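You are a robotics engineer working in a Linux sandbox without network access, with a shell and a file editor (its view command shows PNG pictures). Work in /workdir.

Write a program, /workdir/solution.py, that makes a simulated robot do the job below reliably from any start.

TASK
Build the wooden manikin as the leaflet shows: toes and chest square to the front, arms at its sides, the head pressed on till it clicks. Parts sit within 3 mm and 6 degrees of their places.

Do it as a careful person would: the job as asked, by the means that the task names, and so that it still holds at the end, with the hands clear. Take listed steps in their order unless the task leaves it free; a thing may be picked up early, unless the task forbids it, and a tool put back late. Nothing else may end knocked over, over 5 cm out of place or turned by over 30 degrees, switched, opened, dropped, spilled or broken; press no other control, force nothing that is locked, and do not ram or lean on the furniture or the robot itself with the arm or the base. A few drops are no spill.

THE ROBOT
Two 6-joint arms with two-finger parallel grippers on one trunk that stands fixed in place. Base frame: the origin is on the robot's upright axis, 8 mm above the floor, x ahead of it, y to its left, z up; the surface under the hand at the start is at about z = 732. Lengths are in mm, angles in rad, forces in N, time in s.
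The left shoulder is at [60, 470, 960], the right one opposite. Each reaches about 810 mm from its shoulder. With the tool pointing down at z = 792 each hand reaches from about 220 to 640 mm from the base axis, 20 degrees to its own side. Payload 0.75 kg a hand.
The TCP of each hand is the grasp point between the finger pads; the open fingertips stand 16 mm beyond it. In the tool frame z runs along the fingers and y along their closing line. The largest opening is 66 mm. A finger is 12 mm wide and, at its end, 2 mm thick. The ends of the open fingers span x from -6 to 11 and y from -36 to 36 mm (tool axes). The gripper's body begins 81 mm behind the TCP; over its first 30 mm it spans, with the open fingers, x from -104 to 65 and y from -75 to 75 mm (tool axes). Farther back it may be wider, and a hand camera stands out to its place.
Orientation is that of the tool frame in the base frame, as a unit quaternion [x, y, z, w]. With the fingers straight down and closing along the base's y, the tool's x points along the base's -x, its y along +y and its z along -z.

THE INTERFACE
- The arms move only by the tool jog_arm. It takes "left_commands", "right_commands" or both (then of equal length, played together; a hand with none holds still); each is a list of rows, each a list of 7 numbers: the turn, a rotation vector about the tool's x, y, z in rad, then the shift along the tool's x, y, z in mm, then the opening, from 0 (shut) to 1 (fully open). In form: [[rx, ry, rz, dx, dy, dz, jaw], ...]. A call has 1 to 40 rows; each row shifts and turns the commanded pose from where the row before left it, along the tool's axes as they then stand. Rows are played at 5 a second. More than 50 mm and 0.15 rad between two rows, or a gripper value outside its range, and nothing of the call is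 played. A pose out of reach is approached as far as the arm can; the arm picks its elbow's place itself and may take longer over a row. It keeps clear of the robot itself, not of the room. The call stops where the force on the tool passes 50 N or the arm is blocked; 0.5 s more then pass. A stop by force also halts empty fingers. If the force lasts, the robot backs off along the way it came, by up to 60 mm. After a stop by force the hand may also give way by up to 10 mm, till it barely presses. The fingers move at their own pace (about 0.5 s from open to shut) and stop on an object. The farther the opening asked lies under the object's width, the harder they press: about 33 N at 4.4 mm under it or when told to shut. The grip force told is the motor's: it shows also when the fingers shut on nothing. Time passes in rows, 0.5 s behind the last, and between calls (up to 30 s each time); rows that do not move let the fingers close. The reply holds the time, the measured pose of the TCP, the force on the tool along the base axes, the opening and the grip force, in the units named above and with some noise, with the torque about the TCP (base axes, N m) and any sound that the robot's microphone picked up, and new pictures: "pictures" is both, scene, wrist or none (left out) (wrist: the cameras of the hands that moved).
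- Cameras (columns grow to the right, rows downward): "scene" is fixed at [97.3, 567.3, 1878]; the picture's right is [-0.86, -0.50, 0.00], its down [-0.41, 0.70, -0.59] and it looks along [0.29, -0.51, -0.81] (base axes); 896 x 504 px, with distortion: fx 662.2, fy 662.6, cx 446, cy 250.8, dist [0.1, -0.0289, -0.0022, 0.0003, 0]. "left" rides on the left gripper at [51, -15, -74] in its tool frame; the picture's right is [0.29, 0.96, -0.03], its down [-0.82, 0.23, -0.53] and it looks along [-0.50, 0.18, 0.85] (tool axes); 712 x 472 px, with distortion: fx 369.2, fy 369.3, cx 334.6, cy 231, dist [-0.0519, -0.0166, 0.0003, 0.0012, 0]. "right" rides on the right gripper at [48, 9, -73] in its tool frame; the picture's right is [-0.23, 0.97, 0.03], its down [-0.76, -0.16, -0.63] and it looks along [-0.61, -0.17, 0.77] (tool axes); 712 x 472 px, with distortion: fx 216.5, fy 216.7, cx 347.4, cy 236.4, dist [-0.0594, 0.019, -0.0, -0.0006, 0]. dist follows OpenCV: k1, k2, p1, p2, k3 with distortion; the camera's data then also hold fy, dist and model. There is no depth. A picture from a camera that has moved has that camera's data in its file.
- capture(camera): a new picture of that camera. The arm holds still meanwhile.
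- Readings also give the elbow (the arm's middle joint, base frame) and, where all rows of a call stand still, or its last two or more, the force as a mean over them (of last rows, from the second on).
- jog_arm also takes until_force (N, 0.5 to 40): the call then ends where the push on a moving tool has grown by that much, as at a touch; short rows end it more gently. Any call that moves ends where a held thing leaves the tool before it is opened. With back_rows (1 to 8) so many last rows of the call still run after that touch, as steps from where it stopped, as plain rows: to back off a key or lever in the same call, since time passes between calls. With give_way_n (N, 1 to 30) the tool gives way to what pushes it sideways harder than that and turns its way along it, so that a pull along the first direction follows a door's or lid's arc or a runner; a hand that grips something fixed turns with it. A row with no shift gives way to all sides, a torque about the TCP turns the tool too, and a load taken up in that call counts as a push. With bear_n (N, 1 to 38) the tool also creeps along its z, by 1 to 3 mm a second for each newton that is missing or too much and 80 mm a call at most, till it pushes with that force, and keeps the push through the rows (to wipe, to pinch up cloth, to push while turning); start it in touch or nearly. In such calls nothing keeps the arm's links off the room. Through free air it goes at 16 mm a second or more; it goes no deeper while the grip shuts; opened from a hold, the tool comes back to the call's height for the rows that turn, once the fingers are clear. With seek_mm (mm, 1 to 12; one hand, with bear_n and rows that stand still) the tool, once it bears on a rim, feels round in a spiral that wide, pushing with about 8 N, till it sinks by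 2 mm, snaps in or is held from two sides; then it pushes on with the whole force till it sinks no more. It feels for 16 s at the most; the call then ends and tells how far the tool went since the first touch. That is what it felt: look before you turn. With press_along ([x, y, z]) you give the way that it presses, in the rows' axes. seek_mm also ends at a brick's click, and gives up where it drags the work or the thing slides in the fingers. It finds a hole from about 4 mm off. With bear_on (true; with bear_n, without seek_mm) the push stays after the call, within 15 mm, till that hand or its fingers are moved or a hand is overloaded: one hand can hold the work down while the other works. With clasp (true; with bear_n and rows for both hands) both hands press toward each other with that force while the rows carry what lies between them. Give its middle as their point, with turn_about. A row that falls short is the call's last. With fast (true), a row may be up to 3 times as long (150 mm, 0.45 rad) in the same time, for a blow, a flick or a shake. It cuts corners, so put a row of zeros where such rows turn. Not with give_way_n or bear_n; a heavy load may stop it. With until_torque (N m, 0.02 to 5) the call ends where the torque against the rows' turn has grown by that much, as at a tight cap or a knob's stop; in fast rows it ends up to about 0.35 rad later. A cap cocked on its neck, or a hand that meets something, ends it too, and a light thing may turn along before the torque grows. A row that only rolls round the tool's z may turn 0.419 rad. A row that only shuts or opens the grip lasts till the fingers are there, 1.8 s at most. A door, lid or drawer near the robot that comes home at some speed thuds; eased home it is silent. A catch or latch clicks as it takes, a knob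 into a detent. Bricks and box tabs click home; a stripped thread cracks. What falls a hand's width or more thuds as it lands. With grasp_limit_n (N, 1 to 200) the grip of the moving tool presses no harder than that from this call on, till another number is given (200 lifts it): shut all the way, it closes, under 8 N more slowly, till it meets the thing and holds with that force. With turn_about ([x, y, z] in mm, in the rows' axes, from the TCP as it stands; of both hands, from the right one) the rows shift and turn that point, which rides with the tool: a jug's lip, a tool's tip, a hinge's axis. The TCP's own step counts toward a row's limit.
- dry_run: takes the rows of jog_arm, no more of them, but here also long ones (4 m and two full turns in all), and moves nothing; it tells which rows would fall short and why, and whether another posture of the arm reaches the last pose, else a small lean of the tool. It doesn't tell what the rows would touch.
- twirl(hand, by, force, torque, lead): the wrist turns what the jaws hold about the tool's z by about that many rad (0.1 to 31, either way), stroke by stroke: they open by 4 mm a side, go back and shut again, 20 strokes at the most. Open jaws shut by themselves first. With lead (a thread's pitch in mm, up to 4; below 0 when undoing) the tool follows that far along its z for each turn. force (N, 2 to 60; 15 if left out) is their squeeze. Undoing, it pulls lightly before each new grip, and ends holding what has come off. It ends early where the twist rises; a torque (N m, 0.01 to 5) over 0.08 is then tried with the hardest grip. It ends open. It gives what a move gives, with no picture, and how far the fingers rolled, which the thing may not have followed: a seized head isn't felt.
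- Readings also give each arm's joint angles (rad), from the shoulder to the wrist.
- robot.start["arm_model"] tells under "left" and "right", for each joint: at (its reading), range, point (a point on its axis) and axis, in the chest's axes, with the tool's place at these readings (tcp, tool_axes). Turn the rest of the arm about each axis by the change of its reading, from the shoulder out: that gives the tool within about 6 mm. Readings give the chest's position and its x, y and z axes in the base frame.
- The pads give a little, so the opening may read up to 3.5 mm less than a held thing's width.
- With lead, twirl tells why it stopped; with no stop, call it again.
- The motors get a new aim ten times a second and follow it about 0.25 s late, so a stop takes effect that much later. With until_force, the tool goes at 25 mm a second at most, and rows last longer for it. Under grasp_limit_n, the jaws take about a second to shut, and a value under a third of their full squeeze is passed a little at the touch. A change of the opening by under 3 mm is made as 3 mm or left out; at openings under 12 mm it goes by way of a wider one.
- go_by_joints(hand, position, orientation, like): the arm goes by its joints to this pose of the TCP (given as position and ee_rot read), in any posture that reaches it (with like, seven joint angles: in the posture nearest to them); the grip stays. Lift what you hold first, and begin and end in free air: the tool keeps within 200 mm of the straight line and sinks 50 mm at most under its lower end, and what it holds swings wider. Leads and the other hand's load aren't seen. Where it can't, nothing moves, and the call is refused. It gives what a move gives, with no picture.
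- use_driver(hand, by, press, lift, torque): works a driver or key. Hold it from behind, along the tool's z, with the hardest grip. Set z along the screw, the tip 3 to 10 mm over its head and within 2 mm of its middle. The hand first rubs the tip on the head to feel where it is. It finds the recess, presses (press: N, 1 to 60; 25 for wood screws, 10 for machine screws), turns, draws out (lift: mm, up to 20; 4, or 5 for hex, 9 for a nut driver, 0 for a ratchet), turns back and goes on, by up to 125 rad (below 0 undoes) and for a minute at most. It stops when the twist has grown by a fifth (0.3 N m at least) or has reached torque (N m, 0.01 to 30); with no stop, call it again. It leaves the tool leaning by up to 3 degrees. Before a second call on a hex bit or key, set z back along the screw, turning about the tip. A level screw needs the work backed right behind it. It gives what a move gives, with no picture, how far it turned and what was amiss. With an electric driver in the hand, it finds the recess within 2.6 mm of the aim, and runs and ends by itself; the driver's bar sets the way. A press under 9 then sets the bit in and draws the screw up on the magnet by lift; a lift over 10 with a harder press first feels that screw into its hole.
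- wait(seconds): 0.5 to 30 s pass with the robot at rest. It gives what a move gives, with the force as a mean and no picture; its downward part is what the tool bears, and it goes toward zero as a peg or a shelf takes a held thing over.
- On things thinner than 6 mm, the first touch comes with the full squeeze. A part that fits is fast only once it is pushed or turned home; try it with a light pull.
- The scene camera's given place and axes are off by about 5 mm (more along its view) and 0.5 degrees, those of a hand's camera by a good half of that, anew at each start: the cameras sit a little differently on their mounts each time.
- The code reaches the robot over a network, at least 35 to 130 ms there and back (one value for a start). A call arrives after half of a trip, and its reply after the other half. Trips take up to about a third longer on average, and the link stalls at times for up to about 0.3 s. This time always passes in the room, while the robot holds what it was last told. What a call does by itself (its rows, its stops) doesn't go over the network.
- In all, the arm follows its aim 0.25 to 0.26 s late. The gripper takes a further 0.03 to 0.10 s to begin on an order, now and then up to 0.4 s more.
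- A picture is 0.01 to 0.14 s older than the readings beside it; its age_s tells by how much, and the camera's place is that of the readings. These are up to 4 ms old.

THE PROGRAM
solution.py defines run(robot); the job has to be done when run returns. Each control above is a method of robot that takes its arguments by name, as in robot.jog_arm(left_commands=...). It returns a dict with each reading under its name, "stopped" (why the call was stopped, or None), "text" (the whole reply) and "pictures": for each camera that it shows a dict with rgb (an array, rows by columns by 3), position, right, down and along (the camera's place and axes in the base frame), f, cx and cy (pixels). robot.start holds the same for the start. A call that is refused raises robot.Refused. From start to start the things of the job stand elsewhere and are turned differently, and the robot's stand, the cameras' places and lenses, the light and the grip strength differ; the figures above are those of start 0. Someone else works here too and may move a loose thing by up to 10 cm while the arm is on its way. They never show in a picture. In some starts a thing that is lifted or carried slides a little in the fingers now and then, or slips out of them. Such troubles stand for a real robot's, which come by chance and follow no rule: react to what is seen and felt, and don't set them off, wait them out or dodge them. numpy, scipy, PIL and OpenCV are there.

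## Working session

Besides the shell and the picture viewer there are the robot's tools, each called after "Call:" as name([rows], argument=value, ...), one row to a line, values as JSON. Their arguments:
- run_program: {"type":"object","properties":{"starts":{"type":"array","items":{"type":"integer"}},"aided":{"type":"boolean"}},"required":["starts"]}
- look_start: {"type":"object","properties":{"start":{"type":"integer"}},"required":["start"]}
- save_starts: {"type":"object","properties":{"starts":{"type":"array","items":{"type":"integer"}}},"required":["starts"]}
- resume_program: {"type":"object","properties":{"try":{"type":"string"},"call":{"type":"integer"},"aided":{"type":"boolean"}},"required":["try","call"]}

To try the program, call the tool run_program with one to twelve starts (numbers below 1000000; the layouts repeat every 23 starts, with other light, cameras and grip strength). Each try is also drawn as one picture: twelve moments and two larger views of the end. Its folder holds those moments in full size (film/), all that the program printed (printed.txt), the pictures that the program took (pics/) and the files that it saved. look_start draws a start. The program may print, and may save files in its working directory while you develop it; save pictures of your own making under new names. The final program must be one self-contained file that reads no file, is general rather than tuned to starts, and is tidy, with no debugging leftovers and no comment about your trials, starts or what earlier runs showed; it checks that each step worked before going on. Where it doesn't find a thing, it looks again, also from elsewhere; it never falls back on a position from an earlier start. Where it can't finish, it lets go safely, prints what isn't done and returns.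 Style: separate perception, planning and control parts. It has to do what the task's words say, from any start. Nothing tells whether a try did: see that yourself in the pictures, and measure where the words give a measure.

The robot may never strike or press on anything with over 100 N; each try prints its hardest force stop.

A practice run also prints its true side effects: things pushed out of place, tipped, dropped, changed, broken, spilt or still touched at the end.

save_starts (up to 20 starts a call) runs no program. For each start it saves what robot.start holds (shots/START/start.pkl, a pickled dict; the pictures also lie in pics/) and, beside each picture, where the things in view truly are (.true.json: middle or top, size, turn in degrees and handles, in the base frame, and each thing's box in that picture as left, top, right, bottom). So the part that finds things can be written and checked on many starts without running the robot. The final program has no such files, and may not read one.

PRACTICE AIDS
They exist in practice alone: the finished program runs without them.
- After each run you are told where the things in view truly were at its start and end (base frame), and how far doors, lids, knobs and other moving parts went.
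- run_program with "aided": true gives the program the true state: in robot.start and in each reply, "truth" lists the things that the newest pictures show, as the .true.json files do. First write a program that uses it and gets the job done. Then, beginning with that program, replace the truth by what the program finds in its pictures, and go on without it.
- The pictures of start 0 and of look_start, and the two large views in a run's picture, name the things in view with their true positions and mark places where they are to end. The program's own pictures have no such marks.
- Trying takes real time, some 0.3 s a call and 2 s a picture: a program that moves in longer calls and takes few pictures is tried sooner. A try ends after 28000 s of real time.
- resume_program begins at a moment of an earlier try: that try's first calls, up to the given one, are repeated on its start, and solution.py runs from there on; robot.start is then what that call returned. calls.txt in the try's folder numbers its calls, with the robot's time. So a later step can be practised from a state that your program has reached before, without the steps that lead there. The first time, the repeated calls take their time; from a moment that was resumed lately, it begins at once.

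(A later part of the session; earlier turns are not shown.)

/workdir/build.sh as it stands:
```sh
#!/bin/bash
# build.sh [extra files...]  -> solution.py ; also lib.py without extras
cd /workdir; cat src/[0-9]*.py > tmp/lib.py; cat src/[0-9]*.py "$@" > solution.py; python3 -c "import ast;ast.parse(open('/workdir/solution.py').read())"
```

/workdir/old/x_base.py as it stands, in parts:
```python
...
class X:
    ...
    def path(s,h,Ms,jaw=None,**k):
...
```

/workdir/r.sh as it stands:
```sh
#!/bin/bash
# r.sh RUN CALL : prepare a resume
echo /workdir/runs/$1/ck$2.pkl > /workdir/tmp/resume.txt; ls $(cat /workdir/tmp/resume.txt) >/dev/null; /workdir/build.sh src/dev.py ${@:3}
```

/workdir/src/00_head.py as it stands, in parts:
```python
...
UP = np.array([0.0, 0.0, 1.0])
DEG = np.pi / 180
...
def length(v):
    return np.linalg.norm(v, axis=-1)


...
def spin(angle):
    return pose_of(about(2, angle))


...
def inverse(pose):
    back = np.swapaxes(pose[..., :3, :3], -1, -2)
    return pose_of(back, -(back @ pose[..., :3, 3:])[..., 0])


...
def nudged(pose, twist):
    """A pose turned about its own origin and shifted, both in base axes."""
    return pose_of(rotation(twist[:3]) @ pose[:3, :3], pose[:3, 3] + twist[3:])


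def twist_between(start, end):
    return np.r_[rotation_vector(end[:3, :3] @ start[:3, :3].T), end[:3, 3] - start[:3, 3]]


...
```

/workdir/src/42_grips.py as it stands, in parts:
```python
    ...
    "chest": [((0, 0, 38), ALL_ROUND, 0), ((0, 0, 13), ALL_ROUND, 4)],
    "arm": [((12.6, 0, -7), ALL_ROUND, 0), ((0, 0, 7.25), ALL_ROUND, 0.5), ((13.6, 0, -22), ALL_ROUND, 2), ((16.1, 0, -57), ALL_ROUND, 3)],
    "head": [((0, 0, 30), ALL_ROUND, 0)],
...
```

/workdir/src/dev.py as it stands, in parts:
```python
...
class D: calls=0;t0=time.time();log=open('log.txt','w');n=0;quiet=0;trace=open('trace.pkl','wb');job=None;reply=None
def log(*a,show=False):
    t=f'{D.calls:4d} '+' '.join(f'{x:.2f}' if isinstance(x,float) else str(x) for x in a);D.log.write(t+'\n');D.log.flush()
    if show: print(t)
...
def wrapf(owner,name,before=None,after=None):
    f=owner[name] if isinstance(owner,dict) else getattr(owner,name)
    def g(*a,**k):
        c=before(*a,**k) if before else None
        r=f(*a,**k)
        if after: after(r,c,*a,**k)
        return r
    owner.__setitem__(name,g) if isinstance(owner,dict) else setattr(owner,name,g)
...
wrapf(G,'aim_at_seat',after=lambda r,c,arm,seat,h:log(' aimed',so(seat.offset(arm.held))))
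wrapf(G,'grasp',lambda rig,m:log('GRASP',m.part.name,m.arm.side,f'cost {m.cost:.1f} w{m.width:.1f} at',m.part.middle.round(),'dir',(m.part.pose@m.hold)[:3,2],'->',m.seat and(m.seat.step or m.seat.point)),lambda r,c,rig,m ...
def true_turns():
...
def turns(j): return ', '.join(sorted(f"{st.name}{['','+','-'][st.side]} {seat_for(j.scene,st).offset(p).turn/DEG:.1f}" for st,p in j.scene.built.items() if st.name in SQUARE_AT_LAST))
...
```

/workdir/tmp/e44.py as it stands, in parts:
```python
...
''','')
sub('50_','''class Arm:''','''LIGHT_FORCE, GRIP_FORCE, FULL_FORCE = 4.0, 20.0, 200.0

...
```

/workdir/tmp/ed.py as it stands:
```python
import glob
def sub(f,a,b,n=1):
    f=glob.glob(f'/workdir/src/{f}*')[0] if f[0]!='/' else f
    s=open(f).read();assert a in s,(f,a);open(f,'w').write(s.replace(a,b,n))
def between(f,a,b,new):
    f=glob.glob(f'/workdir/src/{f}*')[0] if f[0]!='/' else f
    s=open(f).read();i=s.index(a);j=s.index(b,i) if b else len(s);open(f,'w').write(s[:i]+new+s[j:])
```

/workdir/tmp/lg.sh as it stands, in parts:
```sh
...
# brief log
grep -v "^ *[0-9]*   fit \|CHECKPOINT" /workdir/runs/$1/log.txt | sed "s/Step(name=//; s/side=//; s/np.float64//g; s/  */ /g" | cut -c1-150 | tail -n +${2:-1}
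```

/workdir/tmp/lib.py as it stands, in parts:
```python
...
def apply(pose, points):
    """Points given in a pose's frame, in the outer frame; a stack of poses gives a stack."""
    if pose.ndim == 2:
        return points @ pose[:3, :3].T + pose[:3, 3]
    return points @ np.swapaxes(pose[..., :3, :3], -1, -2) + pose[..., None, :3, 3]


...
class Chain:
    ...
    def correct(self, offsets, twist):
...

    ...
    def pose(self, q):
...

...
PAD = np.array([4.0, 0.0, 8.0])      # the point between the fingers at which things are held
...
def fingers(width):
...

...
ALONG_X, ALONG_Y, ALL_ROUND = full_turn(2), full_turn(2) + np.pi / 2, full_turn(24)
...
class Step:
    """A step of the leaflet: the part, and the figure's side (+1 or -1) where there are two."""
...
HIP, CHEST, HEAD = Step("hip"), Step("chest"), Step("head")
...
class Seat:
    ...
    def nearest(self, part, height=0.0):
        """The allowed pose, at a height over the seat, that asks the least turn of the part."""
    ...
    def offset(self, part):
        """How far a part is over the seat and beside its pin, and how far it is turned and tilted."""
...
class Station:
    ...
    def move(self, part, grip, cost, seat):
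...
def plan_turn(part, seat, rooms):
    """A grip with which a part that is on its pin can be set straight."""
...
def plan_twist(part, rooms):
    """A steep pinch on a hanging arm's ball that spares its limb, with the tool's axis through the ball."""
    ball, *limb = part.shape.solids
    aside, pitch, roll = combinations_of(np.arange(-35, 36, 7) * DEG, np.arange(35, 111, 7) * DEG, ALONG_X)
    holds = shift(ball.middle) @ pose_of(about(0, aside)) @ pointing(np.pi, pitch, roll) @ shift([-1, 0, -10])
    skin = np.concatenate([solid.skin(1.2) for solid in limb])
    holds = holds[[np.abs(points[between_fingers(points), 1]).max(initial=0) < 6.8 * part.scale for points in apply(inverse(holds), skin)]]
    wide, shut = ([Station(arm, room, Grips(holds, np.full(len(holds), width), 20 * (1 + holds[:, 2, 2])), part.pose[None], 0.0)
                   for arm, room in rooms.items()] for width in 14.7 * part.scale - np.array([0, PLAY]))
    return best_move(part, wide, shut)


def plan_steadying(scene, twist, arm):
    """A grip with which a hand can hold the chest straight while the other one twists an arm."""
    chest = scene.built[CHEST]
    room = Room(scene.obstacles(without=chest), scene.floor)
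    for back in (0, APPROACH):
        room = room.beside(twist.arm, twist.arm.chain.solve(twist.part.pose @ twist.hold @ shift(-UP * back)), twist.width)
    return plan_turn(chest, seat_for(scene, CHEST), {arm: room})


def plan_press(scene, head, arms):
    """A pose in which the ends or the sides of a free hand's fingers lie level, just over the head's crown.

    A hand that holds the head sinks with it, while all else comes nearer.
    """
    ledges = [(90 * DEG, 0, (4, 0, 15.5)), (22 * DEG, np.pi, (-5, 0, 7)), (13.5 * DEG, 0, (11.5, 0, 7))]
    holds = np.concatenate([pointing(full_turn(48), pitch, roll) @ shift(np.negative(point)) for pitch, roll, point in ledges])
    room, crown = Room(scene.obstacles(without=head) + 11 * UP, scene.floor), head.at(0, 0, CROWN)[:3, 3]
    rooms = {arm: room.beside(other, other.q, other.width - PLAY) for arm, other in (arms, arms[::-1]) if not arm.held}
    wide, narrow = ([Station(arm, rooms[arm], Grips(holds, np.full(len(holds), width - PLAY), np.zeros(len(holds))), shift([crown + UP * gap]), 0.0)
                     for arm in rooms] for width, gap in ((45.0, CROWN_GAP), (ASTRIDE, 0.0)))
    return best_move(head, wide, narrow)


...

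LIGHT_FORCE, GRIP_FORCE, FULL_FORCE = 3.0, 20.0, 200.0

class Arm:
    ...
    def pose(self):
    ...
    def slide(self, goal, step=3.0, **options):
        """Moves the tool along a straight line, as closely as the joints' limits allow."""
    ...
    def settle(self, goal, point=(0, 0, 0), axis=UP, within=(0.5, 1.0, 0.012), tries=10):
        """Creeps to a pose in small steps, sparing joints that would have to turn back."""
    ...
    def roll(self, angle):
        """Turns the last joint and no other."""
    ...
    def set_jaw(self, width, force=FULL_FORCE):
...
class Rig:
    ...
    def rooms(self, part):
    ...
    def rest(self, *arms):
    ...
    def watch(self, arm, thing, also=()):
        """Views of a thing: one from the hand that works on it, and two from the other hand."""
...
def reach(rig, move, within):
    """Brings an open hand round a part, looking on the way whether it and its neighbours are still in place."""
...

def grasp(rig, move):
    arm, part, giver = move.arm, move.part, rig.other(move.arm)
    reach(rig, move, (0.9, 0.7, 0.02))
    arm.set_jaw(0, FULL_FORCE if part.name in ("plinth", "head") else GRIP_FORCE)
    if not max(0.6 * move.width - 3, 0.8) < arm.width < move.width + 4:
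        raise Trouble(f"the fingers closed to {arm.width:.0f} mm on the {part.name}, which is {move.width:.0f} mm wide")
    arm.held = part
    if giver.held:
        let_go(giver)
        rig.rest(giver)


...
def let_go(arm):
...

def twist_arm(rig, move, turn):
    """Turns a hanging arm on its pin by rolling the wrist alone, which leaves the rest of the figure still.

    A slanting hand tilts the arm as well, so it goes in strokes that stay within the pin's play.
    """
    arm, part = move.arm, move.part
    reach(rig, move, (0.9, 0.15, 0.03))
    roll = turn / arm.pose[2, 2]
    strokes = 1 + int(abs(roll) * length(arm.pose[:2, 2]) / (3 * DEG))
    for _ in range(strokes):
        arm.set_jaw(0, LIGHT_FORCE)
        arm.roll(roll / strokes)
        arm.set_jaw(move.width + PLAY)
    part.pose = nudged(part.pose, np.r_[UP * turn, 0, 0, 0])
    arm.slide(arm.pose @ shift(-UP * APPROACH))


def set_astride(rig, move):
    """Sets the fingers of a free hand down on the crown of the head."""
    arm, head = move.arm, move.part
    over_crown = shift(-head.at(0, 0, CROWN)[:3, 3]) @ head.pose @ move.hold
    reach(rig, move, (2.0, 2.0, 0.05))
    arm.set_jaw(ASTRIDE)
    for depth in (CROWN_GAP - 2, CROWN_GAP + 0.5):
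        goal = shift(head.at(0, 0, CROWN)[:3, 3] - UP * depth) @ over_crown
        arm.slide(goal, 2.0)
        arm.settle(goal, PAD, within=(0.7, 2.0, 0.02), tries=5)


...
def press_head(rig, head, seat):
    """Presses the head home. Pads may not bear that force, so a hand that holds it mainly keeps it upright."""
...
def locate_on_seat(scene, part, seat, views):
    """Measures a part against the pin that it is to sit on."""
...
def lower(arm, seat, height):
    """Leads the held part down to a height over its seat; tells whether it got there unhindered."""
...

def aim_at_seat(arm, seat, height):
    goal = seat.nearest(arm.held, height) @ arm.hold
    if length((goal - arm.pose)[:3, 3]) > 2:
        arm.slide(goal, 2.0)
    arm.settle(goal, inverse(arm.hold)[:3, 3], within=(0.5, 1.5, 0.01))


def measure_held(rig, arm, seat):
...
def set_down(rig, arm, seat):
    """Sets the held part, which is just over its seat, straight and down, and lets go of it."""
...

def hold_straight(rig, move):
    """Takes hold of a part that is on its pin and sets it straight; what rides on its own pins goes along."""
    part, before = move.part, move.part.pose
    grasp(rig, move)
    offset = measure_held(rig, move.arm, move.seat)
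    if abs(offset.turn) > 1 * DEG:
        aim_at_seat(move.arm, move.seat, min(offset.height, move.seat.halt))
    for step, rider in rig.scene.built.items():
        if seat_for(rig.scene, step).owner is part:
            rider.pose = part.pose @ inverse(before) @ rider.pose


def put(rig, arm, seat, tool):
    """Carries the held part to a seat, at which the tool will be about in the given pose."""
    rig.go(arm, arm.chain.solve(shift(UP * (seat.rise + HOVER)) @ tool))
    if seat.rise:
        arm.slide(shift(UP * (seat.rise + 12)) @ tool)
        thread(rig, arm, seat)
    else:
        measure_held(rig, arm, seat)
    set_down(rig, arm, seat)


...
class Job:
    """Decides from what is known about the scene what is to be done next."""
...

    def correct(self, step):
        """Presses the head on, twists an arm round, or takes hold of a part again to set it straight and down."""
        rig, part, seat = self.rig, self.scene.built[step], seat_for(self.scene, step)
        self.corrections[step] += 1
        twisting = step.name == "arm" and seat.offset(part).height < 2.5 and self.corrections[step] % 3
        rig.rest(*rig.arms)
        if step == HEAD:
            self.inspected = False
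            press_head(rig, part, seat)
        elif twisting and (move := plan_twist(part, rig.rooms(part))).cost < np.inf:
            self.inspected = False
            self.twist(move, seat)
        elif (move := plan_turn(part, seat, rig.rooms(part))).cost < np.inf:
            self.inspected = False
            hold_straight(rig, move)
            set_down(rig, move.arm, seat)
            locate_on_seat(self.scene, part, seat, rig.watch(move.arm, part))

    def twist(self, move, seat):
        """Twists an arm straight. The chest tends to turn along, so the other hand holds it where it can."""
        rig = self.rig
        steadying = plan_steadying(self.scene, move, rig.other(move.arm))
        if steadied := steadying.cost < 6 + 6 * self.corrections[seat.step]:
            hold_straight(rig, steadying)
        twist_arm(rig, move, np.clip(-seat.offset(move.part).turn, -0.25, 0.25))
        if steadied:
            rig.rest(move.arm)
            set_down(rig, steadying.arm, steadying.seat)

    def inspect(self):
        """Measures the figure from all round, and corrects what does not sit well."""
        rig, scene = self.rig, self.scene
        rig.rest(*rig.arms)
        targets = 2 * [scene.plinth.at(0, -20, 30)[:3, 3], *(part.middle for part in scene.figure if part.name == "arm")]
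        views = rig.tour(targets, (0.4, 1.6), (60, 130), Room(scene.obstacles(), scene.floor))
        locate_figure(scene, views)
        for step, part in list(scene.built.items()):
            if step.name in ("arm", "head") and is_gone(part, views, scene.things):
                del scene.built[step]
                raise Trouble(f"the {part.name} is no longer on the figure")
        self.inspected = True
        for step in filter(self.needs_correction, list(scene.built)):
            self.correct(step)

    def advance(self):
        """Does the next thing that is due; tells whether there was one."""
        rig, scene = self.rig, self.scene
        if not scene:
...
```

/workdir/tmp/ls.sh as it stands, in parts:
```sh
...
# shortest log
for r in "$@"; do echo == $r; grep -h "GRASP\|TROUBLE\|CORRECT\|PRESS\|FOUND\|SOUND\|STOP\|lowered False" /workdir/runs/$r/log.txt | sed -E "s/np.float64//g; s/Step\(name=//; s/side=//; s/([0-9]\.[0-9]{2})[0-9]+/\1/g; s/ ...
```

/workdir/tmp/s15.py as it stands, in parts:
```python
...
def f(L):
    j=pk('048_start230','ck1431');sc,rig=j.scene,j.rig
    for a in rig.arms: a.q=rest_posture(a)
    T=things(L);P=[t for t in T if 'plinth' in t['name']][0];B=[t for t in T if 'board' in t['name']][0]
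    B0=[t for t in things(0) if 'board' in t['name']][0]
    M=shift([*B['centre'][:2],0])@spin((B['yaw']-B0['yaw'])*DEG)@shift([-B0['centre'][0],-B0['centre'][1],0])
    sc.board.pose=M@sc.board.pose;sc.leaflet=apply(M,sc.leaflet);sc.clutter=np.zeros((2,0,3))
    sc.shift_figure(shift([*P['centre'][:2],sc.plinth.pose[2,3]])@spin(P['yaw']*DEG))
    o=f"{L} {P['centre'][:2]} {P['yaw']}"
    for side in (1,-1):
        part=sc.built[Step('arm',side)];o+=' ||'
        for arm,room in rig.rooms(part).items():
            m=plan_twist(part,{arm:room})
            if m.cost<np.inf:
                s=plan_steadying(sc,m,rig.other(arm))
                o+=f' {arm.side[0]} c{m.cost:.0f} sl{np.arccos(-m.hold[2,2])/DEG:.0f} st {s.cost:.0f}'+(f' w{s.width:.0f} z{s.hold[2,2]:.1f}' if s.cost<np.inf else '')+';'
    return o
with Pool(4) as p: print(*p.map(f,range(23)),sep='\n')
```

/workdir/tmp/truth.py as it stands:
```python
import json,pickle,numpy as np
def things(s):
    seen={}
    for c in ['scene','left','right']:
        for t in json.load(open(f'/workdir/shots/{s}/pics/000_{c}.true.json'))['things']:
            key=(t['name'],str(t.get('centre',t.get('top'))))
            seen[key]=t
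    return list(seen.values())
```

Call:
resume_program(try="048_start230", call=1431, aided=true)

```text
start 230: the program ran to its end; ended at 3010 s after 270 calls; force stops 0; side effects: none; picture: runs/052_start230/film.png
truly, at the start (base frame, mm): manikin plinth middle [421.0, -61.0, 818.0], turned -104.0 degrees; manikin shin middle [391.0, 151.0, 761.0], turned -43.0 degrees; manikin thigh middle [598.0, 37.0, 772.0], turned 158.0 degrees; manikin shin middle [454.0, -206.0, 771.0], turned 115.0 degrees; manikin thigh middle [604.0, -185.0, 772.0], turned 153.0 degrees; hip block middle [536.0, 5.0, 798.0], turned 74.0 degrees; waist ball middle [519.0, 92.0, 750.0], turned -75.0 degrees; chest block middle [532.0, 179.0, 767.0], turned -41.0 degrees; manikin arm middle [636.0, 127.0, 811.0], turned -99.0 degrees; manikin arm middle [552.0, -270.0, 811.0], turned -99.0 degrees; manikin head middle [558.0, -166.0, 765.0], turned 160.0 degrees; manikin board middle [511.0, -72.0, 802.0], turned -99.0 degrees; manikin leaflet middle [802.0, -135.0, 865.0], turned -96.0 degrees
truly, at the end (base frame, mm): manikin plinth middle [421.0, -61.0, 818.0], turned -104.0 degrees; manikin shin middle [413.0, -46.0, 790.0], turned -108.0 degrees; manikin thigh middle [424.0, -49.0, 848.0], turned 99.0 degrees; manikin shin middle [407.0, -71.0, 790.0], turned -104.0 degrees; manikin thigh middle [418.0, -73.0, 848.0], turned -156.0 degrees; hip block middle [421.0, -61.0, 933.0], turned 76.0 degrees; waist ball middle [421.0, -61.0, 918.0], turned -147.0 degrees; chest block middle [421.0, -60.0, 951.0], turned -109.0 degrees; manikin arm middle [410.0, -93.0, 911.0], turned -109.0 degrees; manikin arm middle [432.0, -28.0, 911.0], turned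 69.0 degrees; manikin head middle [421.0, -61.0, 998.0], turned 172.0 degrees; manikin board middle [511.0, -72.0, 802.0], turned -99.0 degrees; manikin leaflet middle [802.0, -135.0, 865.0], turned -96.0 degrees
1432 TRUE arm+ 9, arm- 8, chest 0, shin+ 1, shin- -3
1478 1 arm+ -3.8, arm- 10.6, chest -1.0, sh TRUE arm+ -4, arm- 7, chest -1, 
1525 -1 arm+ -3.8, arm- -2.4, chest -1.2, sh TRUE arm+ -12, arm- -2, chest -1
1568 1 arm+ -1.8, arm- -2.4, chest -1.6, sh TRUE arm+ -1, arm- -3, chest -1,
1609 -1 arm+ -1.6, arm- -2.3, chest -1.2, sh TRUE arm+ -1, arm- -3, chest -2,
1656 1 arm+ -2.0, arm- -1.6, chest -3.4, sh TRUE arm+ -4, arm- -5, chest -4,
1701 -1 arm+ 0.7, arm- -1.6, chest 7.2, shin TRUE arm+ -5, arm- -7, chest -5,
not done: chest not straight; arm not straight
1701 END 1508s
```

```bash
cd /workdir && grep "GRASP\|closed\|measured\|aimed" runs/052_start230/log.txt | sed -E 's/np.float64//g; s/ at \[[^]]*\]//; s/ +/ /g; s/Step\(name=//' | cut -c1-90
```

```text
1436 GRASP arm right cost 2.3 w12.5 dir [ 0. 0.35 -0.94] -> 'arm', side=1)
1450 closed 11.50 err [-0.28 -0.76 -2.22]
1460 measured h0.6 a0.2 turn8.7 tilt5.5 rise 16.95
1465 aimed h0.5 a0.2 turn0.1 tilt0.3
1482 GRASP arm left cost 3.8 w12.4 dir [ 0.12 -0.63 -0.77] -> 'arm', side=-1)
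1499 closed 11.50 err [-0.19 -0.44 0.59]
1509 measured h-0.0 a0.9 turn6.7 tilt3.8 rise 16.95
1511 aimed h0.3 a0.4 turn-0.4 tilt0.2
1529 GRASP arm right cost 1.1 w12.5 dir [ 0.1 0.32 -0.94] -> 'arm', side=1)
1543 closed 11.50 err [ 0.63 0.35 -0.75]
1553 measured h0.9 a0.8 turn-11.3 tilt4.3 rise 16.95
1555 aimed h0.6 a0.2 turn0.3 tilt0.3
1572 GRASP arm left cost 4.2 w12.5 dir [-0.23 -0.73 -0.64] -> 'arm', side=-1)
1586 closed 11.50 err [-0.03 -0.04 0.01]
1596 measured h0.5 a0.8 turn-0.3 tilt3.5 rise 16.95
1613 GRASP arm right cost 1.2 w12.5 dir [ 0.1 0.33 -0.94] -> 'arm', side=1)
1628 closed 11.10 err [-0.34 -0.75 -1.95]
1638 measured h0.5 a0.2 turn1.2 tilt4.5 rise 16.95
1641 aimed h0.7 a1.8 turn-0.2 tilt0.5
1660 GRASP arm left cost 4.3 w12.5 dir [-0.26 -0.75 -0.64] -> 'arm', side=-1)
1677 closed 11.50 err [-0.6 -0.47 0.94]
1687 measured h0.9 a1.6 turn0.6 tilt4.2 rise 16.95
```

```bash
cd /workdir && cp -r src old/src_052 && python3 - <<'E'
import sys;sys.path.insert(0,'tmp')
from ed import *
between('42','def plan_steadying(','def plan_press(','')
between('60','    def twist(self, move, seat):','    def inspect(self):','')
between('52','def hold_straight(','def put(','''def reseat(rig, move):
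    """Takes hold of a part that is on its pin, turns it about its bore till it is square, and sets it down."""
    arm, part = move.arm, move.part
    grasp(rig, move, LIGHT_FORCE)
    turn = measure_held(rig, arm, move.seat).turn
    goal = nudged(part.pose, np.r_[-UP * turn, 0, 0, 0]) @ arm.hold
    arm.settle(goal, inverse(arm.hold)[:3, 3], within=(0.5, 1.0, 0.012))
    if move.seat.offset(part).height > 1.5:
        lower(arm, move.seat, 0.0)
    let_go(arm)


''')
sub('52','def grasp(rig, move):','def grasp(rig, move, force=GRIP_FORCE):')
sub('52','else GRIP_FORCE)','else force)')
sub('50','LIGHT_FORCE, GRIP_FORCE, FULL_FORCE = 3.0','LIGHT_FORCE, GRIP_FORCE, FULL_FORCE = 4.0')
sub('60','''            self.twist(move, seat)
''','''            twist_arm(rig, move, np.clip(-seat.offset(part).turn, -0.25, 0.25))
''')
sub('60','''            hold_straight(rig, move)
            set_down(rig, move.arm, seat)
            locate_on_seat(self.scene, part, seat, rig.watch(move.arm, part))
''','''            reseat(rig, move)
            if HEAD not in self.scene.built:
                locate_on_seat(self.scene, part, seat, rig.watch(move.arm, part))
''')
sub('52','''    arm.settle(goal, inverse(arm.hold)[:3, 3], within=(0.5, 1.0, 0.012))
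    if move''','''    lead_to(arm, nudged(part.pose, np.r_[-UP * turn, 0, 0, 0]))
    if move''')
sub('52','''    goal = nudged(part.pose, np.r_[-UP * turn, 0, 0, 0]) @ arm.hold
''','')
sub('52','''def aim_at_seat(arm, seat, height):
    goal = seat.nearest(arm.held, height) @ arm.hold
    if length((goal - arm.pose)[:3, 3]) > 2:
        arm.slide(goal, 2.0)
    arm.settle(goal, inverse(arm.hold)[:3, 3], within=(0.5, 1.5, 0.01))
''','''def lead_to(arm, pose):
    """Brings the held part to a pose near by, with most care for the mouth of its bore."""
    goal = pose @ arm.hold
    if length(twist_between(arm.pose, goal) * np.repeat([40, 1], 3)) > 2:
        arm.slide(goal, 2.0)
    arm.settle(goal, inverse(arm.hold)[:3, 3], within=(0.5, 1.5, 0.01))


def aim_at_seat(arm, seat, height):
    lead_to(arm, seat.nearest(arm.held, height))
''')
E
grep -n "def nudged" -A6 src/00_head.py; grep -n "def straight_line" -A8 src/*.py
cat > src/x10.py <<'E'

D.last=''
def _tl(a,n):
    t=true_turns()
    if t!=D.last: log('   T',a.side[0],n,a.width,t[5:34],show=True)
    D.last=t
wrapf(Arm,'set_jaw',after=lambda r,c,a,w,*x,**k:(w==0 or sys._getframe(2).f_code.co_name=='let_go') and _tl(a,'jaw'))
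wrapf(G,'lead_to',after=lambda r,c,a,*x,**k:_tl(a,'lead'))
_sf=seat_for
D.target=0
def seat_for(sc,st):
    s=_sf(sc,st)
    return replace(s,ways=s.ways@spin(D.target*DEG)) if st.name=='arm' else s
def work(j):
    rig,sc=j.rig,j.scene
    for side,D.target in ((1,0),(-1,0),(1,7),(-1,-7),(1,0),(-1,0)):
        st=Step('arm',side);j.corrections[st]=2
        log(side,D.target,true_turns()[:32],show=True)
        j.correct(st)
    log(true_turns(),show=True)
Job.work=work
E
./r.sh 048_start230 1431 src/x10.py
```

```text
126:def nudged(pose, twist):
127-    """A pose turned about its own origin and shifted, both in base axes."""
128-    return pose_of(rotation(twist[:3]) @ pose[:3, :3], pose[:3, 3] + twist[3:])
129-
130-
131-def twist_between(start, end):
132-    return np.r_[rotation_vector(end[:3, :3] @ start[:3, :3].T), end[:3, 3] - start[:3, 3]]
src/00_head.py:139:def straight_line(start, end, step, turn=0.05):
src/00_head.py-140-    """Poses from just after start to end, at most one step and one turn apart."""
src/00_head.py-141-    twist = twist_between(start, end)
src/00_head.py-142-    count = max(1, int(np.ceil(max(length(twist[3:]) / step, length(twist[:3]) / turn))))
src/00_head.py-143-    return np.array([nudged(start, twist * (k + 1) / count) for k in range(count)])
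src/00_head.py-144-
src/00_head.py-145-
```

Call:
resume_program(try="048_start230", call=1431, aided=true)

```text
start 230: the program ran to its end; ended at 2544 s after 5 calls; force stops 0; side effects: none; picture: runs/053_start230/film.png
truly, at the start (base frame, mm): manikin plinth middle [421.0, -61.0, 818.0], turned -104.0 degrees; manikin shin middle [391.0, 151.0, 761.0], turned -43.0 degrees; manikin thigh middle [598.0, 37.0, 772.0], turned 158.0 degrees; manikin shin middle [454.0, -206.0, 771.0], turned 115.0 degrees; manikin thigh middle [604.0, -185.0, 772.0], turned 153.0 degrees; hip block middle [536.0, 5.0, 798.0], turned 74.0 degrees; waist ball middle [519.0, 92.0, 750.0], turned -75.0 degrees; chest block middle [532.0, 179.0, 767.0], turned -41.0 degrees; manikin arm middle [636.0, 127.0, 811.0], turned -99.0 degrees; manikin arm middle [552.0, -270.0, 811.0], turned -99.0 degrees; manikin head middle [558.0, -166.0, 765.0], turned 160.0 degrees; manikin board middle [511.0, -72.0, 802.0], turned -99.0 degrees; manikin leaflet middle [802.0, -135.0, 865.0], turned -96.0 degrees
truly, at the end (base frame, mm): manikin plinth middle [421.0, -61.0, 818.0], turned -104.0 degrees; manikin shin middle [413.0, -46.0, 790.0], turned -107.0 degrees; manikin thigh middle [424.0, -49.0, 848.0], turned 98.0 degrees; manikin shin middle [407.0, -71.0, 790.0], turned -103.0 degrees; manikin thigh middle [418.0, -73.0, 848.0], turned -156.0 degrees; hip block middle [421.0, -61.0, 933.0], turned 76.0 degrees; chest block middle [421.0, -60.0, 951.0], turned -104.0 degrees; manikin arm middle [414.0, -93.0, 911.0], turned -95.0 degrees; manikin arm middle [428.0, -27.0, 911.0], turned 84.0 degrees; manikin head middle [421.0, -61.0, 998.0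], turned 172.0 degrees
1432 1 0 TRUE arm+ 9, arm- 8, chest 0, sh
1436 EXC TypeError('<lambda>() takes 2 positional arguments but 3 were given') work:2659 correct:2455 reseat:2234
1436 END 7s
```

```bash
cd /workdir && grep "closed\|measured\|lowered" runs/053_start230/log.txt | sed -E 's/np.float64//g; s/ at \[[^]]*\]//; s/ +/ /g; s/Step\(name=//' | cut -c1-90
```

```text
(no output)
```

```bash
cd /workdir && sed -i "s/wrapf(G,'grasp',lambda rig,m:/wrapf(G,'grasp',lambda rig,m,*x:/; s/lambda r,c,rig,m:log(' closed'/lambda r,c,rig,m,*x:log(' closed'/" src/dev.py && ./r.sh 048_start230 1431 src/x10.py
```

```text
(no output)
```

Call:
resume_program(try="048_start230", call=1431, aided=true)

```text
start 230: the program ran to its end; ended at 2882 s after 222 calls; force stops 0; side effects: none; picture: runs/054_start230/film.png
truly, at the start (base frame, mm): manikin plinth middle [421.0, -61.0, 818.0], turned -104.0 degrees; manikin shin middle [391.0, 151.0, 761.0], turned -43.0 degrees; manikin thigh middle [598.0, 37.0, 772.0], turned 158.0 degrees; manikin shin middle [454.0, -206.0, 771.0], turned 115.0 degrees; manikin thigh middle [604.0, -185.0, 772.0], turned 153.0 degrees; hip block middle [536.0, 5.0, 798.0], turned 74.0 degrees; waist ball middle [519.0, 92.0, 750.0], turned -75.0 degrees; chest block middle [532.0, 179.0, 767.0], turned -41.0 degrees; manikin arm middle [636.0, 127.0, 811.0], turned -99.0 degrees; manikin arm middle [552.0, -270.0, 811.0], turned -99.0 degrees; manikin head middle [558.0, -166.0, 765.0], turned 160.0 degrees; manikin board middle [511.0, -72.0, 802.0], turned -99.0 degrees; manikin leaflet middle [802.0, -135.0, 865.0], turned -96.0 degrees
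truly, at the end (base frame, mm): manikin plinth middle [421.0, -61.0, 818.0], turned -104.0 degrees; manikin shin middle [413.0, -45.0, 790.0], turned -107.0 degrees; manikin thigh middle [424.0, -48.0, 848.0], turned 98.0 degrees; manikin shin middle [407.0, -70.0, 790.0], turned -103.0 degrees; manikin thigh middle [418.0, -73.0, 848.0], turned -156.0 degrees; hip block middle [421.0, -60.0, 933.0], turned 76.0 degrees; waist ball middle [421.0, -60.0, 918.0], turned -148.0 degrees; chest block middle [421.0, -60.0, 951.0], turned -103.0 degrees; manikin arm middle [413.0, -93.0, 911.0], turned -102.0 degrees; manikin arm middle [429.0, -27.0, 911.0], turned 74.0 degrees; manikin head middle [421.0, -60.0, 998.0], turned 172.0 degrees; manikin board middle [511.0, -72.0, 802.0], turned -99.0 degrees; manikin leaflet middle [802.0, -135.0, 865.0], turned -96.0 degrees
1432 1 0 TRUE arm+ 9, arm- 8, chest 0, sh
1451    T r jaw 11.80 arm+ 8, arm- 7, chest -1, shi
1464    T r lead 11.80 arm+ -4, arm- 6, chest -2, sh
1468 -1 0 TRUE arm+ -4, arm- 6, chest -2, 
1487    T l jaw 11.80 arm+ -4, arm- 5, chest -2, sh
1499    T l lead 11.80 arm+ -3, arm- -2, chest -1, s
1501    T l jaw 22.90 arm+ -4, arm- -3, chest -1, s
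1503 1 7 TRUE arm+ -4, arm- -3, chest -1,
1526    T r jaw 11.80 arm+ -5, arm- -2, chest 0, sh
1538    T r lead 11.80 arm+ 2, arm- 0, chest 2, shin
1542 -1 -7 TRUE arm+ 2, arm- 0, chest 2, sh
1561    T l jaw 11.80 arm+ 2, arm- -5, chest 2, shi
1574    T l lead 11.80 arm+ 2, arm- -9, chest 2, shi
1577    T l jaw 22.90 arm+ 2, arm- -7, chest 1, shi
1579 1 0 TRUE arm+ 2, arm- -7, chest 1, s
1598    T r jaw 11.80 arm+ -1, arm- -9, chest 0, sh
1610    T r lead 11.80 arm+ 2, arm- -10, chest 0, sh
1614 -1 0 TRUE arm+ 2, arm- -10, chest 0, 
1649    T l lead 11.80 arm+ 2, arm- -2, chest 1, shi
1653 TRUE arm+ 2, arm- -2, chest 1, shin+ 1, shin- -3
done: the manikin is built and its head has clicked
1653 END 1454s
```

```bash
cd /workdir && grep "closed\|measured\|lowered" runs/054_start230/log.txt | sed -E 's/np.float64//g; s/ at \[[^]]*\]//; s/ +/ /g; s/Step\(name=//' | cut -c1-90
```

```text
1451 closed 11.80 err [ 0.96 -1.15 -2.66]
1461 measured h0.8 a1.1 turn12.7 tilt6.0 rise 16.95
1487 closed 11.80 err [ 0.02 -0.14 -1.19]
1497 measured h-0.3 a0.9 turn7.4 tilt3.7 rise 16.95
1526 closed 11.80 err [-2.19 0.56 0.01]
1536 measured h1.0 a0.4 turn-7.3 tilt3.9 rise 16.95
1561 closed 11.80 err [-0.61 -1.22 0.22]
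1571 measured h0.3 a0.6 turn3.6 tilt3.8 rise 16.95
1575 lowered True h0.3 a0.9 turn0.2 tilt0.1 [-7.5 6.3 -0.3]
1598 closed 11.80 err [ 0.71 -0.96 -1.65]
1608 measured h0.3 a0.4 turn-2.6 tilt3.7 rise 16.95
1636 closed 11.80 err [-0.28 0.25 -3.03]
1646 measured h0.9 a1.0 turn-8.0 tilt3.3 rise 16.95
```

```bash
cd /workdir && python3 - <<'E'
import sys;sys.path.insert(0,'tmp')
from ed import *
between('52','def reseat(','def put(','''def reseat(rig, move):
    """Takes hold of a part that is on its pin, turns it about its bore till it is square, and sets it down.

    Its turn as measured before the grip counts as much as that measured between the fingers.
    """
    arm, part, seat = move.arm, move.part, move.seat
    before = seat.offset(part).turn
    grasp(rig, move, LIGHT_FORCE)
    turn = measure_held(rig, arm, seat).turn
    turn += np.clip(before - turn, -0.1, 0.1) / 2
    part.pose = turned_by(part.pose, turn - seat.offset(part).turn)
    lead_to(arm, turned_by(part.pose, -turn))
    if seat.offset(part).height > 2:
        lower(arm, seat, 0.0)
    let_go(arm)


''')
between('52','def twist_arm(','def set_astride(','''def twist_arm(rig, move, turn):
    """Turns a hanging arm on its pin by rolling the wrist alone, which leaves the rest of the figure still."""
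    arm, part = move.arm, move.part
    reach(rig, move, (0.9, 0.15, 0.03))
    arm.set_jaw(0, LIGHT_FORCE)
    arm.roll(turn / arm.pose[2, 2])
    part.pose = turned_by(part.pose, turn)
    let_go(arm)


''')
sub('00','''def twist_between(''','''def turned_by(pose, angle):
    return nudged(pose, np.r_[UP * angle, 0, 0, 0])


def twist_between(''')
sub('42','np.arange(-35, 36, 7) * DEG, np.arange(35, 111, 7) * DEG, ALONG_X','np.arange(-7, 8, 7) * DEG, np.arange(70, 106, 7) * DEG, ALONG_X')
between('60','    def correct(self, step):','    def inspect(self):','''    def correct(self, step):
        """Presses the head on, or sets a part square; for an arm, two ways to do that take turns."""
        rig, part, seat = self.rig, self.scene.built[step], seat_for(self.scene, step)
        offset = seat.offset(part)
        twisting = step.name == "arm" and offset.height < 2.5 and abs(offset.turn) < 0.2 and self.corrections[step] % 2 == 0
        self.corrections[step] += 1
        rig.rest(*rig.arms)
        if step == HEAD:
            self.inspected = False
            press_head(rig, part, seat)
        elif twisting and (move := plan_twist(part, rig.rooms(part))).cost < np.inf:
            self.inspected = False
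            twist_arm(rig, move, -offset.turn)
        elif (move := plan_turn(part, seat, rig.rooms(part))).cost < np.inf:
            self.inspected = False
            reseat(rig, move)
            if HEAD not in self.scene.built:
                locate_on_seat(self.scene, part, seat, rig.watch(move.arm, part))

''')
sub('60','''            self.correct(step)

''','''            self.correct(step)
            if step == CHEST and not self.inspected:
                break

''')
E
./build.sh; cd tmp; python3 - <<'E'
s=open('s15.py').read()
i=s.index("        for arm,room in");j=s.index("    return o")
s=s[:i]+"""        m=plan_twist(part,rig.rooms(part));o+=f' twist {m.arm.side[0]} {m.cost:.0f}'
        m=plan_turn(part,seat_for(sc,Step('arm',side)),rig.rooms(part));o+=f' turn {m.arm.side[0]} {m.cost:.0f} w{m.width:.0f} z{apply(m.hold,PAD)[2]:.0f}'
    for st in (CHEST,Step('shin',1),Step('shin',-1)):
        part=sc.built[st];m=plan_turn(part,seat_for(sc,st),rig.rooms(part));o+=f' | {st.name} {m.arm.side[0]} {m.cost:.0f} w{m.width:.0f}'
"""+s[j:]
open('s15.py','w').write(s.replace("{P['centre'][:2]} ",""))
E
python3 s15.py
```

```text
0 -104.0 || twist r 5 turn r 2 w13 z-10 || twist l 10 turn l 4 w12 z-10 | chest r 1 w29 | shin r 5 w17 | shin l 7 w17
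1 15.0 || twist l inf turn r 7 w12 z-23 || twist r 5 turn r 2 w13 z-10 | chest r 1 w29 | shin r 13 w16 | shin r 7 w17
2 18.0 || twist r 9 turn r 6 w13 z-3 || twist r 5 turn r 3 w13 z-3 | chest r 1 w29 | shin r 9 w17 | shin r 15 w16
3 -136.0 || twist r 4 turn r 2 w12 z-10 || twist l inf turn r 2 w13 z-10 | chest r 1 w29 | shin r 6 w17 | shin r 8 w17
4 -32.0 || twist r 5 turn r 3 w13 z-10 || twist r 5 turn r 3 w13 z-3 | chest r 1 w29 | shin r 4 w17 | shin l 12 w16
5 41.0 || twist l 7 turn l 5 w12 z-24 || twist r 5 turn r 2 w13 z-10 | chest r 1 w29 | shin l 6 w17 | shin r 9 w17
6 39.0 || twist l inf turn l 6 w12 z-24 || twist r 5 turn r 2 w13 z-10 | chest r 1 w29 | shin l 10 w17 | shin r 8 w17
7 -88.0 || twist r 7 turn r 3 w13 z-10 || twist l 6 turn l 2 w13 z-10 | chest l 2 w29 | shin r 5 w17 | shin l 5 w17
8 113.0 || twist r 4 turn l 3 w13 z-10 || twist r 5 turn r 2 w13 z-10 | chest r 1 w29 | shin r 5 w17 | shin r 4 w17
9 71.0 || twist l 4 turn l 2 w12 z-10 || twist r 7 turn r 2 w13 z-10 | chest r 1 w29 | shin l 4 w17 | shin r 6 w17
10 94.0 || twist l 11 turn l 4 w13 z-4 || twist r 8 turn r 2 w13 z-10 | chest r 2 w29 | shin r 6 w17 | shin r 5 w17
11 179.0 || twist r 4 turn r 2 w13 z-10 || twist r 7 turn r 4 w13 z-3 | chest r 1 w29 | shin r 7 w17 | shin r 7 w17
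12 83.0 || twist l 4 turn l 2 w13 z-10 || twist r 5 turn r 2 w13 z-10 | chest r 1 w29 | shin l 5 w17 | shin r 5 w17
13 171.0 || twist r 4 turn r 3 w13 z-3 || twist r 5 turn r 2 w13 z-10 | chest r 1 w29 | shin r 11 w16 | shin r 4 w17
14 84.0 || twist l 4 turn l 2 w13 z-10 || twist r 7 turn r 2 w13 z-10 | chest l 1 w29 | shin l 4 w17 | shin r 5 w17
15 -159.0 || twist r 4 turn r 2 w13 z-3 || twist r 6 turn r 4 w13 z-3 | chest r 1 w29 | shin r 14 w16 | shin r 8 w17
16 -179.0 || twist r 4 turn r 2 w13 z-3 || twist r 5 turn r 3 w13 z-10 | chest r 1 w29 | shin r 11 w16 | shin r 5 w17
17 25.0 || twist l 7 turn l 5 w12 z-24 || twist r 5 turn r 2 w13 z-10 | chest r 1 w29 | shin l 7 w17 | shin r 14 w16
18 -1.0 || twist r 8 turn r 5 w13 z-3 || twist r 5 turn r 3 w13 z-3 | chest r 1 w29 | shin r 7 w17 | shin r 19 w16
19 -144.0 || twist r 4 turn r 2 w13 z-3 || twist l 7 turn l 4 w12 z-10 | chest r 1 w29 | shin r 12 w16 | shin l 5 w17
20 -103.0 || twist r 6 turn r 3 w13 z-10 || twist l 9 turn l 3 w12 z-10 | chest r 2 w29 | shin r 6 w17 | shin l 6 w17
21 120.0 || twist l 4 turn l 2 w13 z-10 || twist r 10 turn r 3 w13 z-10 | chest l 1 w29 | shin l 5 w17 | shin r 5 w17
22 -75.0 || twist r 4 turn r 2 w13 z-10 || twist r 5 turn l 2 w13 z-10 | chest r 2 w29 | shin r 4 w17 | shin l 6 w17
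```

```bash
cd /workdir && sed -i 's/((0, 0, 7.25), ALL_ROUND, 0.5)/((0, 0, 7.25), ALL_ROUND, 3)/' src/42_grips.py && ./build.sh src/dev.py
```

```text
(no output)
```

Call:
run_program(starts=[235,237,239,240])

```text
start 235: the program ran to its end; ended at 2433 s after 1319 calls; force stops 0; side effects: none; picture: runs/055_start235/film.png
truly, at the start (base frame, mm): manikin plinth middle [339.0, -64.0, 813.0], turned 41.0 degrees; manikin shin middle [362.0, 230.0, 759.0], turned -19.0 degrees; manikin thigh middle [313.0, 113.0, 770.0], turned 27.0 degrees; manikin shin middle [585.0, -254.0, 759.0], turned -163.0 degrees; manikin thigh middle [593.0, -196.0, 760.0], turned -85.0 degrees; hip block middle [530.0, 84.0, 794.0], turned -103.0 degrees; waist ball middle [527.0, -247.0, 749.0], turned -81.0 degrees; chest block middle [389.0, -170.0, 765.0], turned -165.0 degrees; manikin arm middle [490.0, 173.0, 807.0], turned -85.0 degrees; manikin arm middle [505.0, -211.0, 807.0], turned -85.0 degrees; manikin head middle [489.0, -89.0, 752.0], turned 50.0 degrees; manikin board middle [421.0, -38.0, 798.0], turned -85.0 degrees; teal t-shirt middle [615.0, -442.0, 769.0], its own corners (two of the hem, then the upper outer ends) [[556.0, -450.0, 738.0], [608.0, -439.0, 738.0], [658.0, -539.0, 737.0], [559.0, -368.0, 738.0]], the middle of its top edge [700.0, -443.0, 740.0], 19% lying open; shirt basket middle [614.0, -453.0, 764.0], turned -85.0 degrees
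truly, at the end (base frame, mm): manikin plinth middle [340.0, -64.0, 813.0], turned 41.0 degrees; manikin shin middle [339.0, -80.0, 787.0], turned 40.0 degrees; manikin thigh middle [349.0, -57.0, 842.0], turned -109.0 degrees; manikin shin middle [356.0, -65.0, 787.0], turned 42.0 degrees; manikin thigh middle [331.0, -72.0, 842.0], turned -35.0 degrees; hip block middle [340.0, -64.0, 922.0], turned 43.0 degrees; waist ball middle [340.0, -65.0, 908.0], turned -162.0 degrees; chest block middle [340.0, -64.0, 939.0], turned -140.0 degrees; manikin arm middle [365.0, -43.0, 901.0], turned 42.0 degrees; manikin arm middle [315.0, -84.0, 901.0], turned -139.0 degrees; manikin head middle [340.0, -64.0, 984.0], turned -46.0 degrees; folded teal t-shirt middle [520.0, 417.0, 782.0]; folded teal t-shirt middle [522.0, 411.0, 762.0]; folded teal t-shirt middle [525.0, 420.0, 742.0]; teal t-shirt middle [615.0, -442.0, 769.0], its own corners (two of the hem, then the upper outer ends) [[556.0, -450.0, 738.0], [608.0, -439.0, 738.0], [658.0, -539.0, 737.0], [559.0, -368.0, 738.0]], the middle of its top edge [700.0, -443.0, 740.0], 19% lying open
 429 INSPECTED True shin+ -0.3, shin- -1.1 
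 584 SOUND heard: thud
 584 STOP stopped in row 4 (left hand): the held thing left the tool; the commanded pose is now the measured one
trouble: the left arm stopped in row 4 (left hand): the held thing left the tool; the commanded pose is now the measured one
1125 SOUND heard: snap
1319 INSPECTED True arm+ 1.0, arm- -0.5, chest -1.0, shin+ 1.2, shin- -0.8 
done: the manikin is built and its head has clicked
1319 END 3140s

start 237: the program ran to its end; ended at 1797 s after 995 calls; force stops 0; side effects: none; picture: runs/055_start237/film.png
truly, at the start (base frame, mm): manikin plinth middle [417.0, 3.0, 824.0], turned -88.0 degrees; manikin shin middle [558.0, 25.0, 775.0], turned 108.0 degrees; manikin thigh middle [483.0, 148.0, 776.0], turned -74.0 degrees; manikin shin middle [611.0, -121.0, 775.0], turned -156.0 degrees; manikin thigh middle [488.0, -312.0, 776.0], turned 87.0 degrees; hip block middle [631.0, -59.0, 802.0], turned 114.0 degrees; waist ball middle [525.0, -274.0, 753.0], turned -129.0 degrees; chest block middle [396.0, 173.0, 771.0], turned 66.0 degrees; manikin arm middle [607.0, 162.0, 817.0], turned -92.0 degrees; manikin arm middle [571.0, -262.0, 817.0], turned -92.0 degrees; manikin head middle [529.0, -170.0, 756.0], turned 159.0 degrees; manikin board middle [503.0, -62.0, 807.0], turned -92.0 degrees; teal t-shirt middle [662.0, -487.0, 770.0], its own corners (two of the hem, then the upper outer ends) [[602.0, -487.0, 739.0], [655.0, -484.0, 739.0], [691.0, -590.0, 739.0], [616.0, -407.0, 739.0]], the middle of its top edge [746.0, -501.0, 741.0], 19% lying open; shirt basket middle [659.0, -498.0, 763.0], turned -93.0 degrees
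truly, at the end (base frame, mm): manikin plinth middle [417.0, 2.0, 824.0], turned -88.0 degrees; manikin shin middle [405.0, 15.0, 794.0], turned -87.0 degrees; manikin thigh middle [417.0, 15.0, 855.0], turned -154.0 degrees; manikin shin middle [406.0, -11.0, 794.0], turned -87.0 degrees; manikin thigh middle [417.0, -11.0, 855.0], turned 93.0 degrees; hip block middle [417.0, 3.0, 944.0], turned 92.0 degrees; waist ball middle [417.0, 2.0, 929.0], turned -137.0 degrees; chest block middle [417.0, 3.0, 962.0], turned -90.0 degrees; manikin arm middle [417.0, -33.0, 921.0], turned -91.0 degrees; manikin arm middle [416.0, 38.0, 921.0], turned 94.0 degrees; manikin head middle [417.0, 3.0, 1012.0], turned -103.0 degrees
 426 INSPECTED True shin+ 0.7, shin- 0.7 
 935 SOUND heard: snap
 995 INSPECTED True arm+ -2.6, arm- 2.0, chest -1.5, shin+ 0.5, shin- 0.9 
done: the manikin is built and its head has clicked
 995 END 2294s

start 239: the program ran to its end; ended at 1639 s after 907 calls; force stops 0; side effects: none; picture: runs/055_start239/film.png
truly, at the start (base frame, mm): manikin plinth middle [354.0, 24.0, 827.0], turned 71.0 degrees; manikin shin middle [308.0, -186.0, 782.0], turned 119.0 degrees; manikin thigh middle [397.0, -113.0, 783.0], turned 62.0 degrees; manikin shin middle [348.0, -114.0, 782.0], turned -60.0 degrees; manikin thigh middle [544.0, -315.0, 773.0], turned 43.0 degrees; hip block middle [547.0, 114.0, 807.0], turned -97.0 degrees; waist ball middle [407.0, -230.0, 762.0], turned -114.0 degrees; chest block middle [509.0, -16.0, 778.0], turned -138.0 degrees; manikin arm middle [533.0, 170.0, 820.0], turned -94.0 degrees; manikin arm middle [488.0, -216.0, 820.0], turned -94.0 degrees; manikin head middle [475.0,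 -102.0, 765.0], turned 102.0 degrees; manikin board middle [431.0, -31.0, 812.0], turned -94.0 degrees; manikin leaflet middle [739.0, -32.0, 877.0], turned -93.0 degrees; folded teal t-shirt middle [613.0, 379.0, 795.0]
truly, at the end (base frame, mm): manikin plinth middle [354.0, 24.0, 827.0], turned 71.0 degrees; manikin shin middle [368.0, 32.0, 800.0], turned 70.0 degrees; manikin thigh middle [357.0, 35.0, 856.0], turned 137.0 degrees; manikin shin middle [360.0, 9.0, 800.0], turned 69.0 degrees; manikin thigh middle [350.0, 12.0, 856.0], turned -156.0 degrees; hip block middle [353.0, 24.0, 937.0], turned -109.0 degrees; waist ball middle [353.0, 23.0, 923.0], turned -11.0 degrees; chest block middle [353.0, 24.0, 954.0], turned -110.0 degrees; manikin arm middle [341.0, -7.0, 916.0], turned -114.0 degrees; manikin arm middle [364.0, 54.0, 915.0], turned 70.0 degrees; manikin head middle [353.0, 24.0, 999.0], turned -94.0 degrees; teal t-shirt middle [561.0, -461.0, 781.0], its own corners (two of the hem, then the upper outer ends) [[501.0, -462.0, 750.0], [555.0, -458.0, 750.0], [591.0, -563.0, 749.0], [514.0, -381.0, 750.0]], the middle of its top edge [646.0, -474.0, 752.0], 19% lying open; shirt basket middle [558.0, -472.0, 773.0], turned -92.0 degrees; folded teal t-shirt middle [613.0, 379.0, 795.0]; folded teal t-shirt middle [610.0, 374.0, 774.0]
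 325 INSPECTED True shin+ -1.0, shin- -1.5 
 847 SOUND heard: snap
 907 INSPECTED True arm+ -0.6, arm- -2.4, chest -0.8, shin+ -0.8, shin- -2.2 
done: the manikin is built and its head has clicked
 907 END 2268s

start 240: the program ran to its end; ended at 2829 s after 1585 calls; force stops 0; side effects: none; picture: runs/055_start240/film.png
truly, at the start (base frame, mm): manikin plinth middle [448.0, -96.0, 834.0], turned 94.0 degrees; manikin shin middle [636.0, -43.0, 788.0], turned -71.0 degrees; manikin thigh middle [556.0, -214.0, 789.0], turned 131.0 degrees; manikin shin middle [418.0, -225.0, 787.0], turned -10.0 degrees; manikin thigh middle [679.0, -306.0, 778.0], turned 49.0 degrees; hip block middle [494.0, 82.0, 814.0], turned -140.0 degrees; waist ball middle [377.0, -309.0, 756.0], turned 150.0 degrees; chest block middle [531.0, -261.0, 783.0], turned 168.0 degrees; manikin arm middle [635.0, 109.0, 827.0], turned -91.0 degrees; manikin arm middle [604.0, -293.0, 827.0], turned -91.0 degrees; manikin head middle [599.0, -251.0, 770.0], turned -160.0 degrees; manikin board middle [537.0, -104.0, 818.0], turned -92.0 degrees
truly, at the end (base frame, mm): manikin plinth middle [449.0, -96.0, 834.0], turned 94.0 degrees; manikin shin middle [459.0, -83.0, 806.0], turned 92.0 degrees; manikin thigh middle [448.0, -84.0, 864.0], turned -136.0 degrees; manikin shin middle [461.0, -107.0, 806.0], turned 93.0 degrees; manikin thigh middle [450.0, -108.0, 864.0], turned 164.0 degrees; hip block middle [448.0, -96.0, 948.0], turned -86.0 degrees; waist ball middle [448.0, -95.0, 933.0], turned 56.0 degrees; chest block middle [448.0, -95.0, 965.0], turned -88.0 degrees; manikin arm middle [450.0, -129.0, 926.0], turned -86.0 degrees; manikin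 arm middle [446.0, -62.0, 926.0], turned 95.0 degrees; manikin head middle [449.0, -96.0, 1012.0], turned 160.0 degrees
 378 INSPECTED True shin+ -0.9, shin- -1.2 
1464 SOUND heard: snap
1585 INSPECTED True arm+ 0.2, arm- -0.0, chest -1.3, shin+ -0.9, shin- -0.9 
done: the manikin is built and its head has clicked
1585 END 3673s
```

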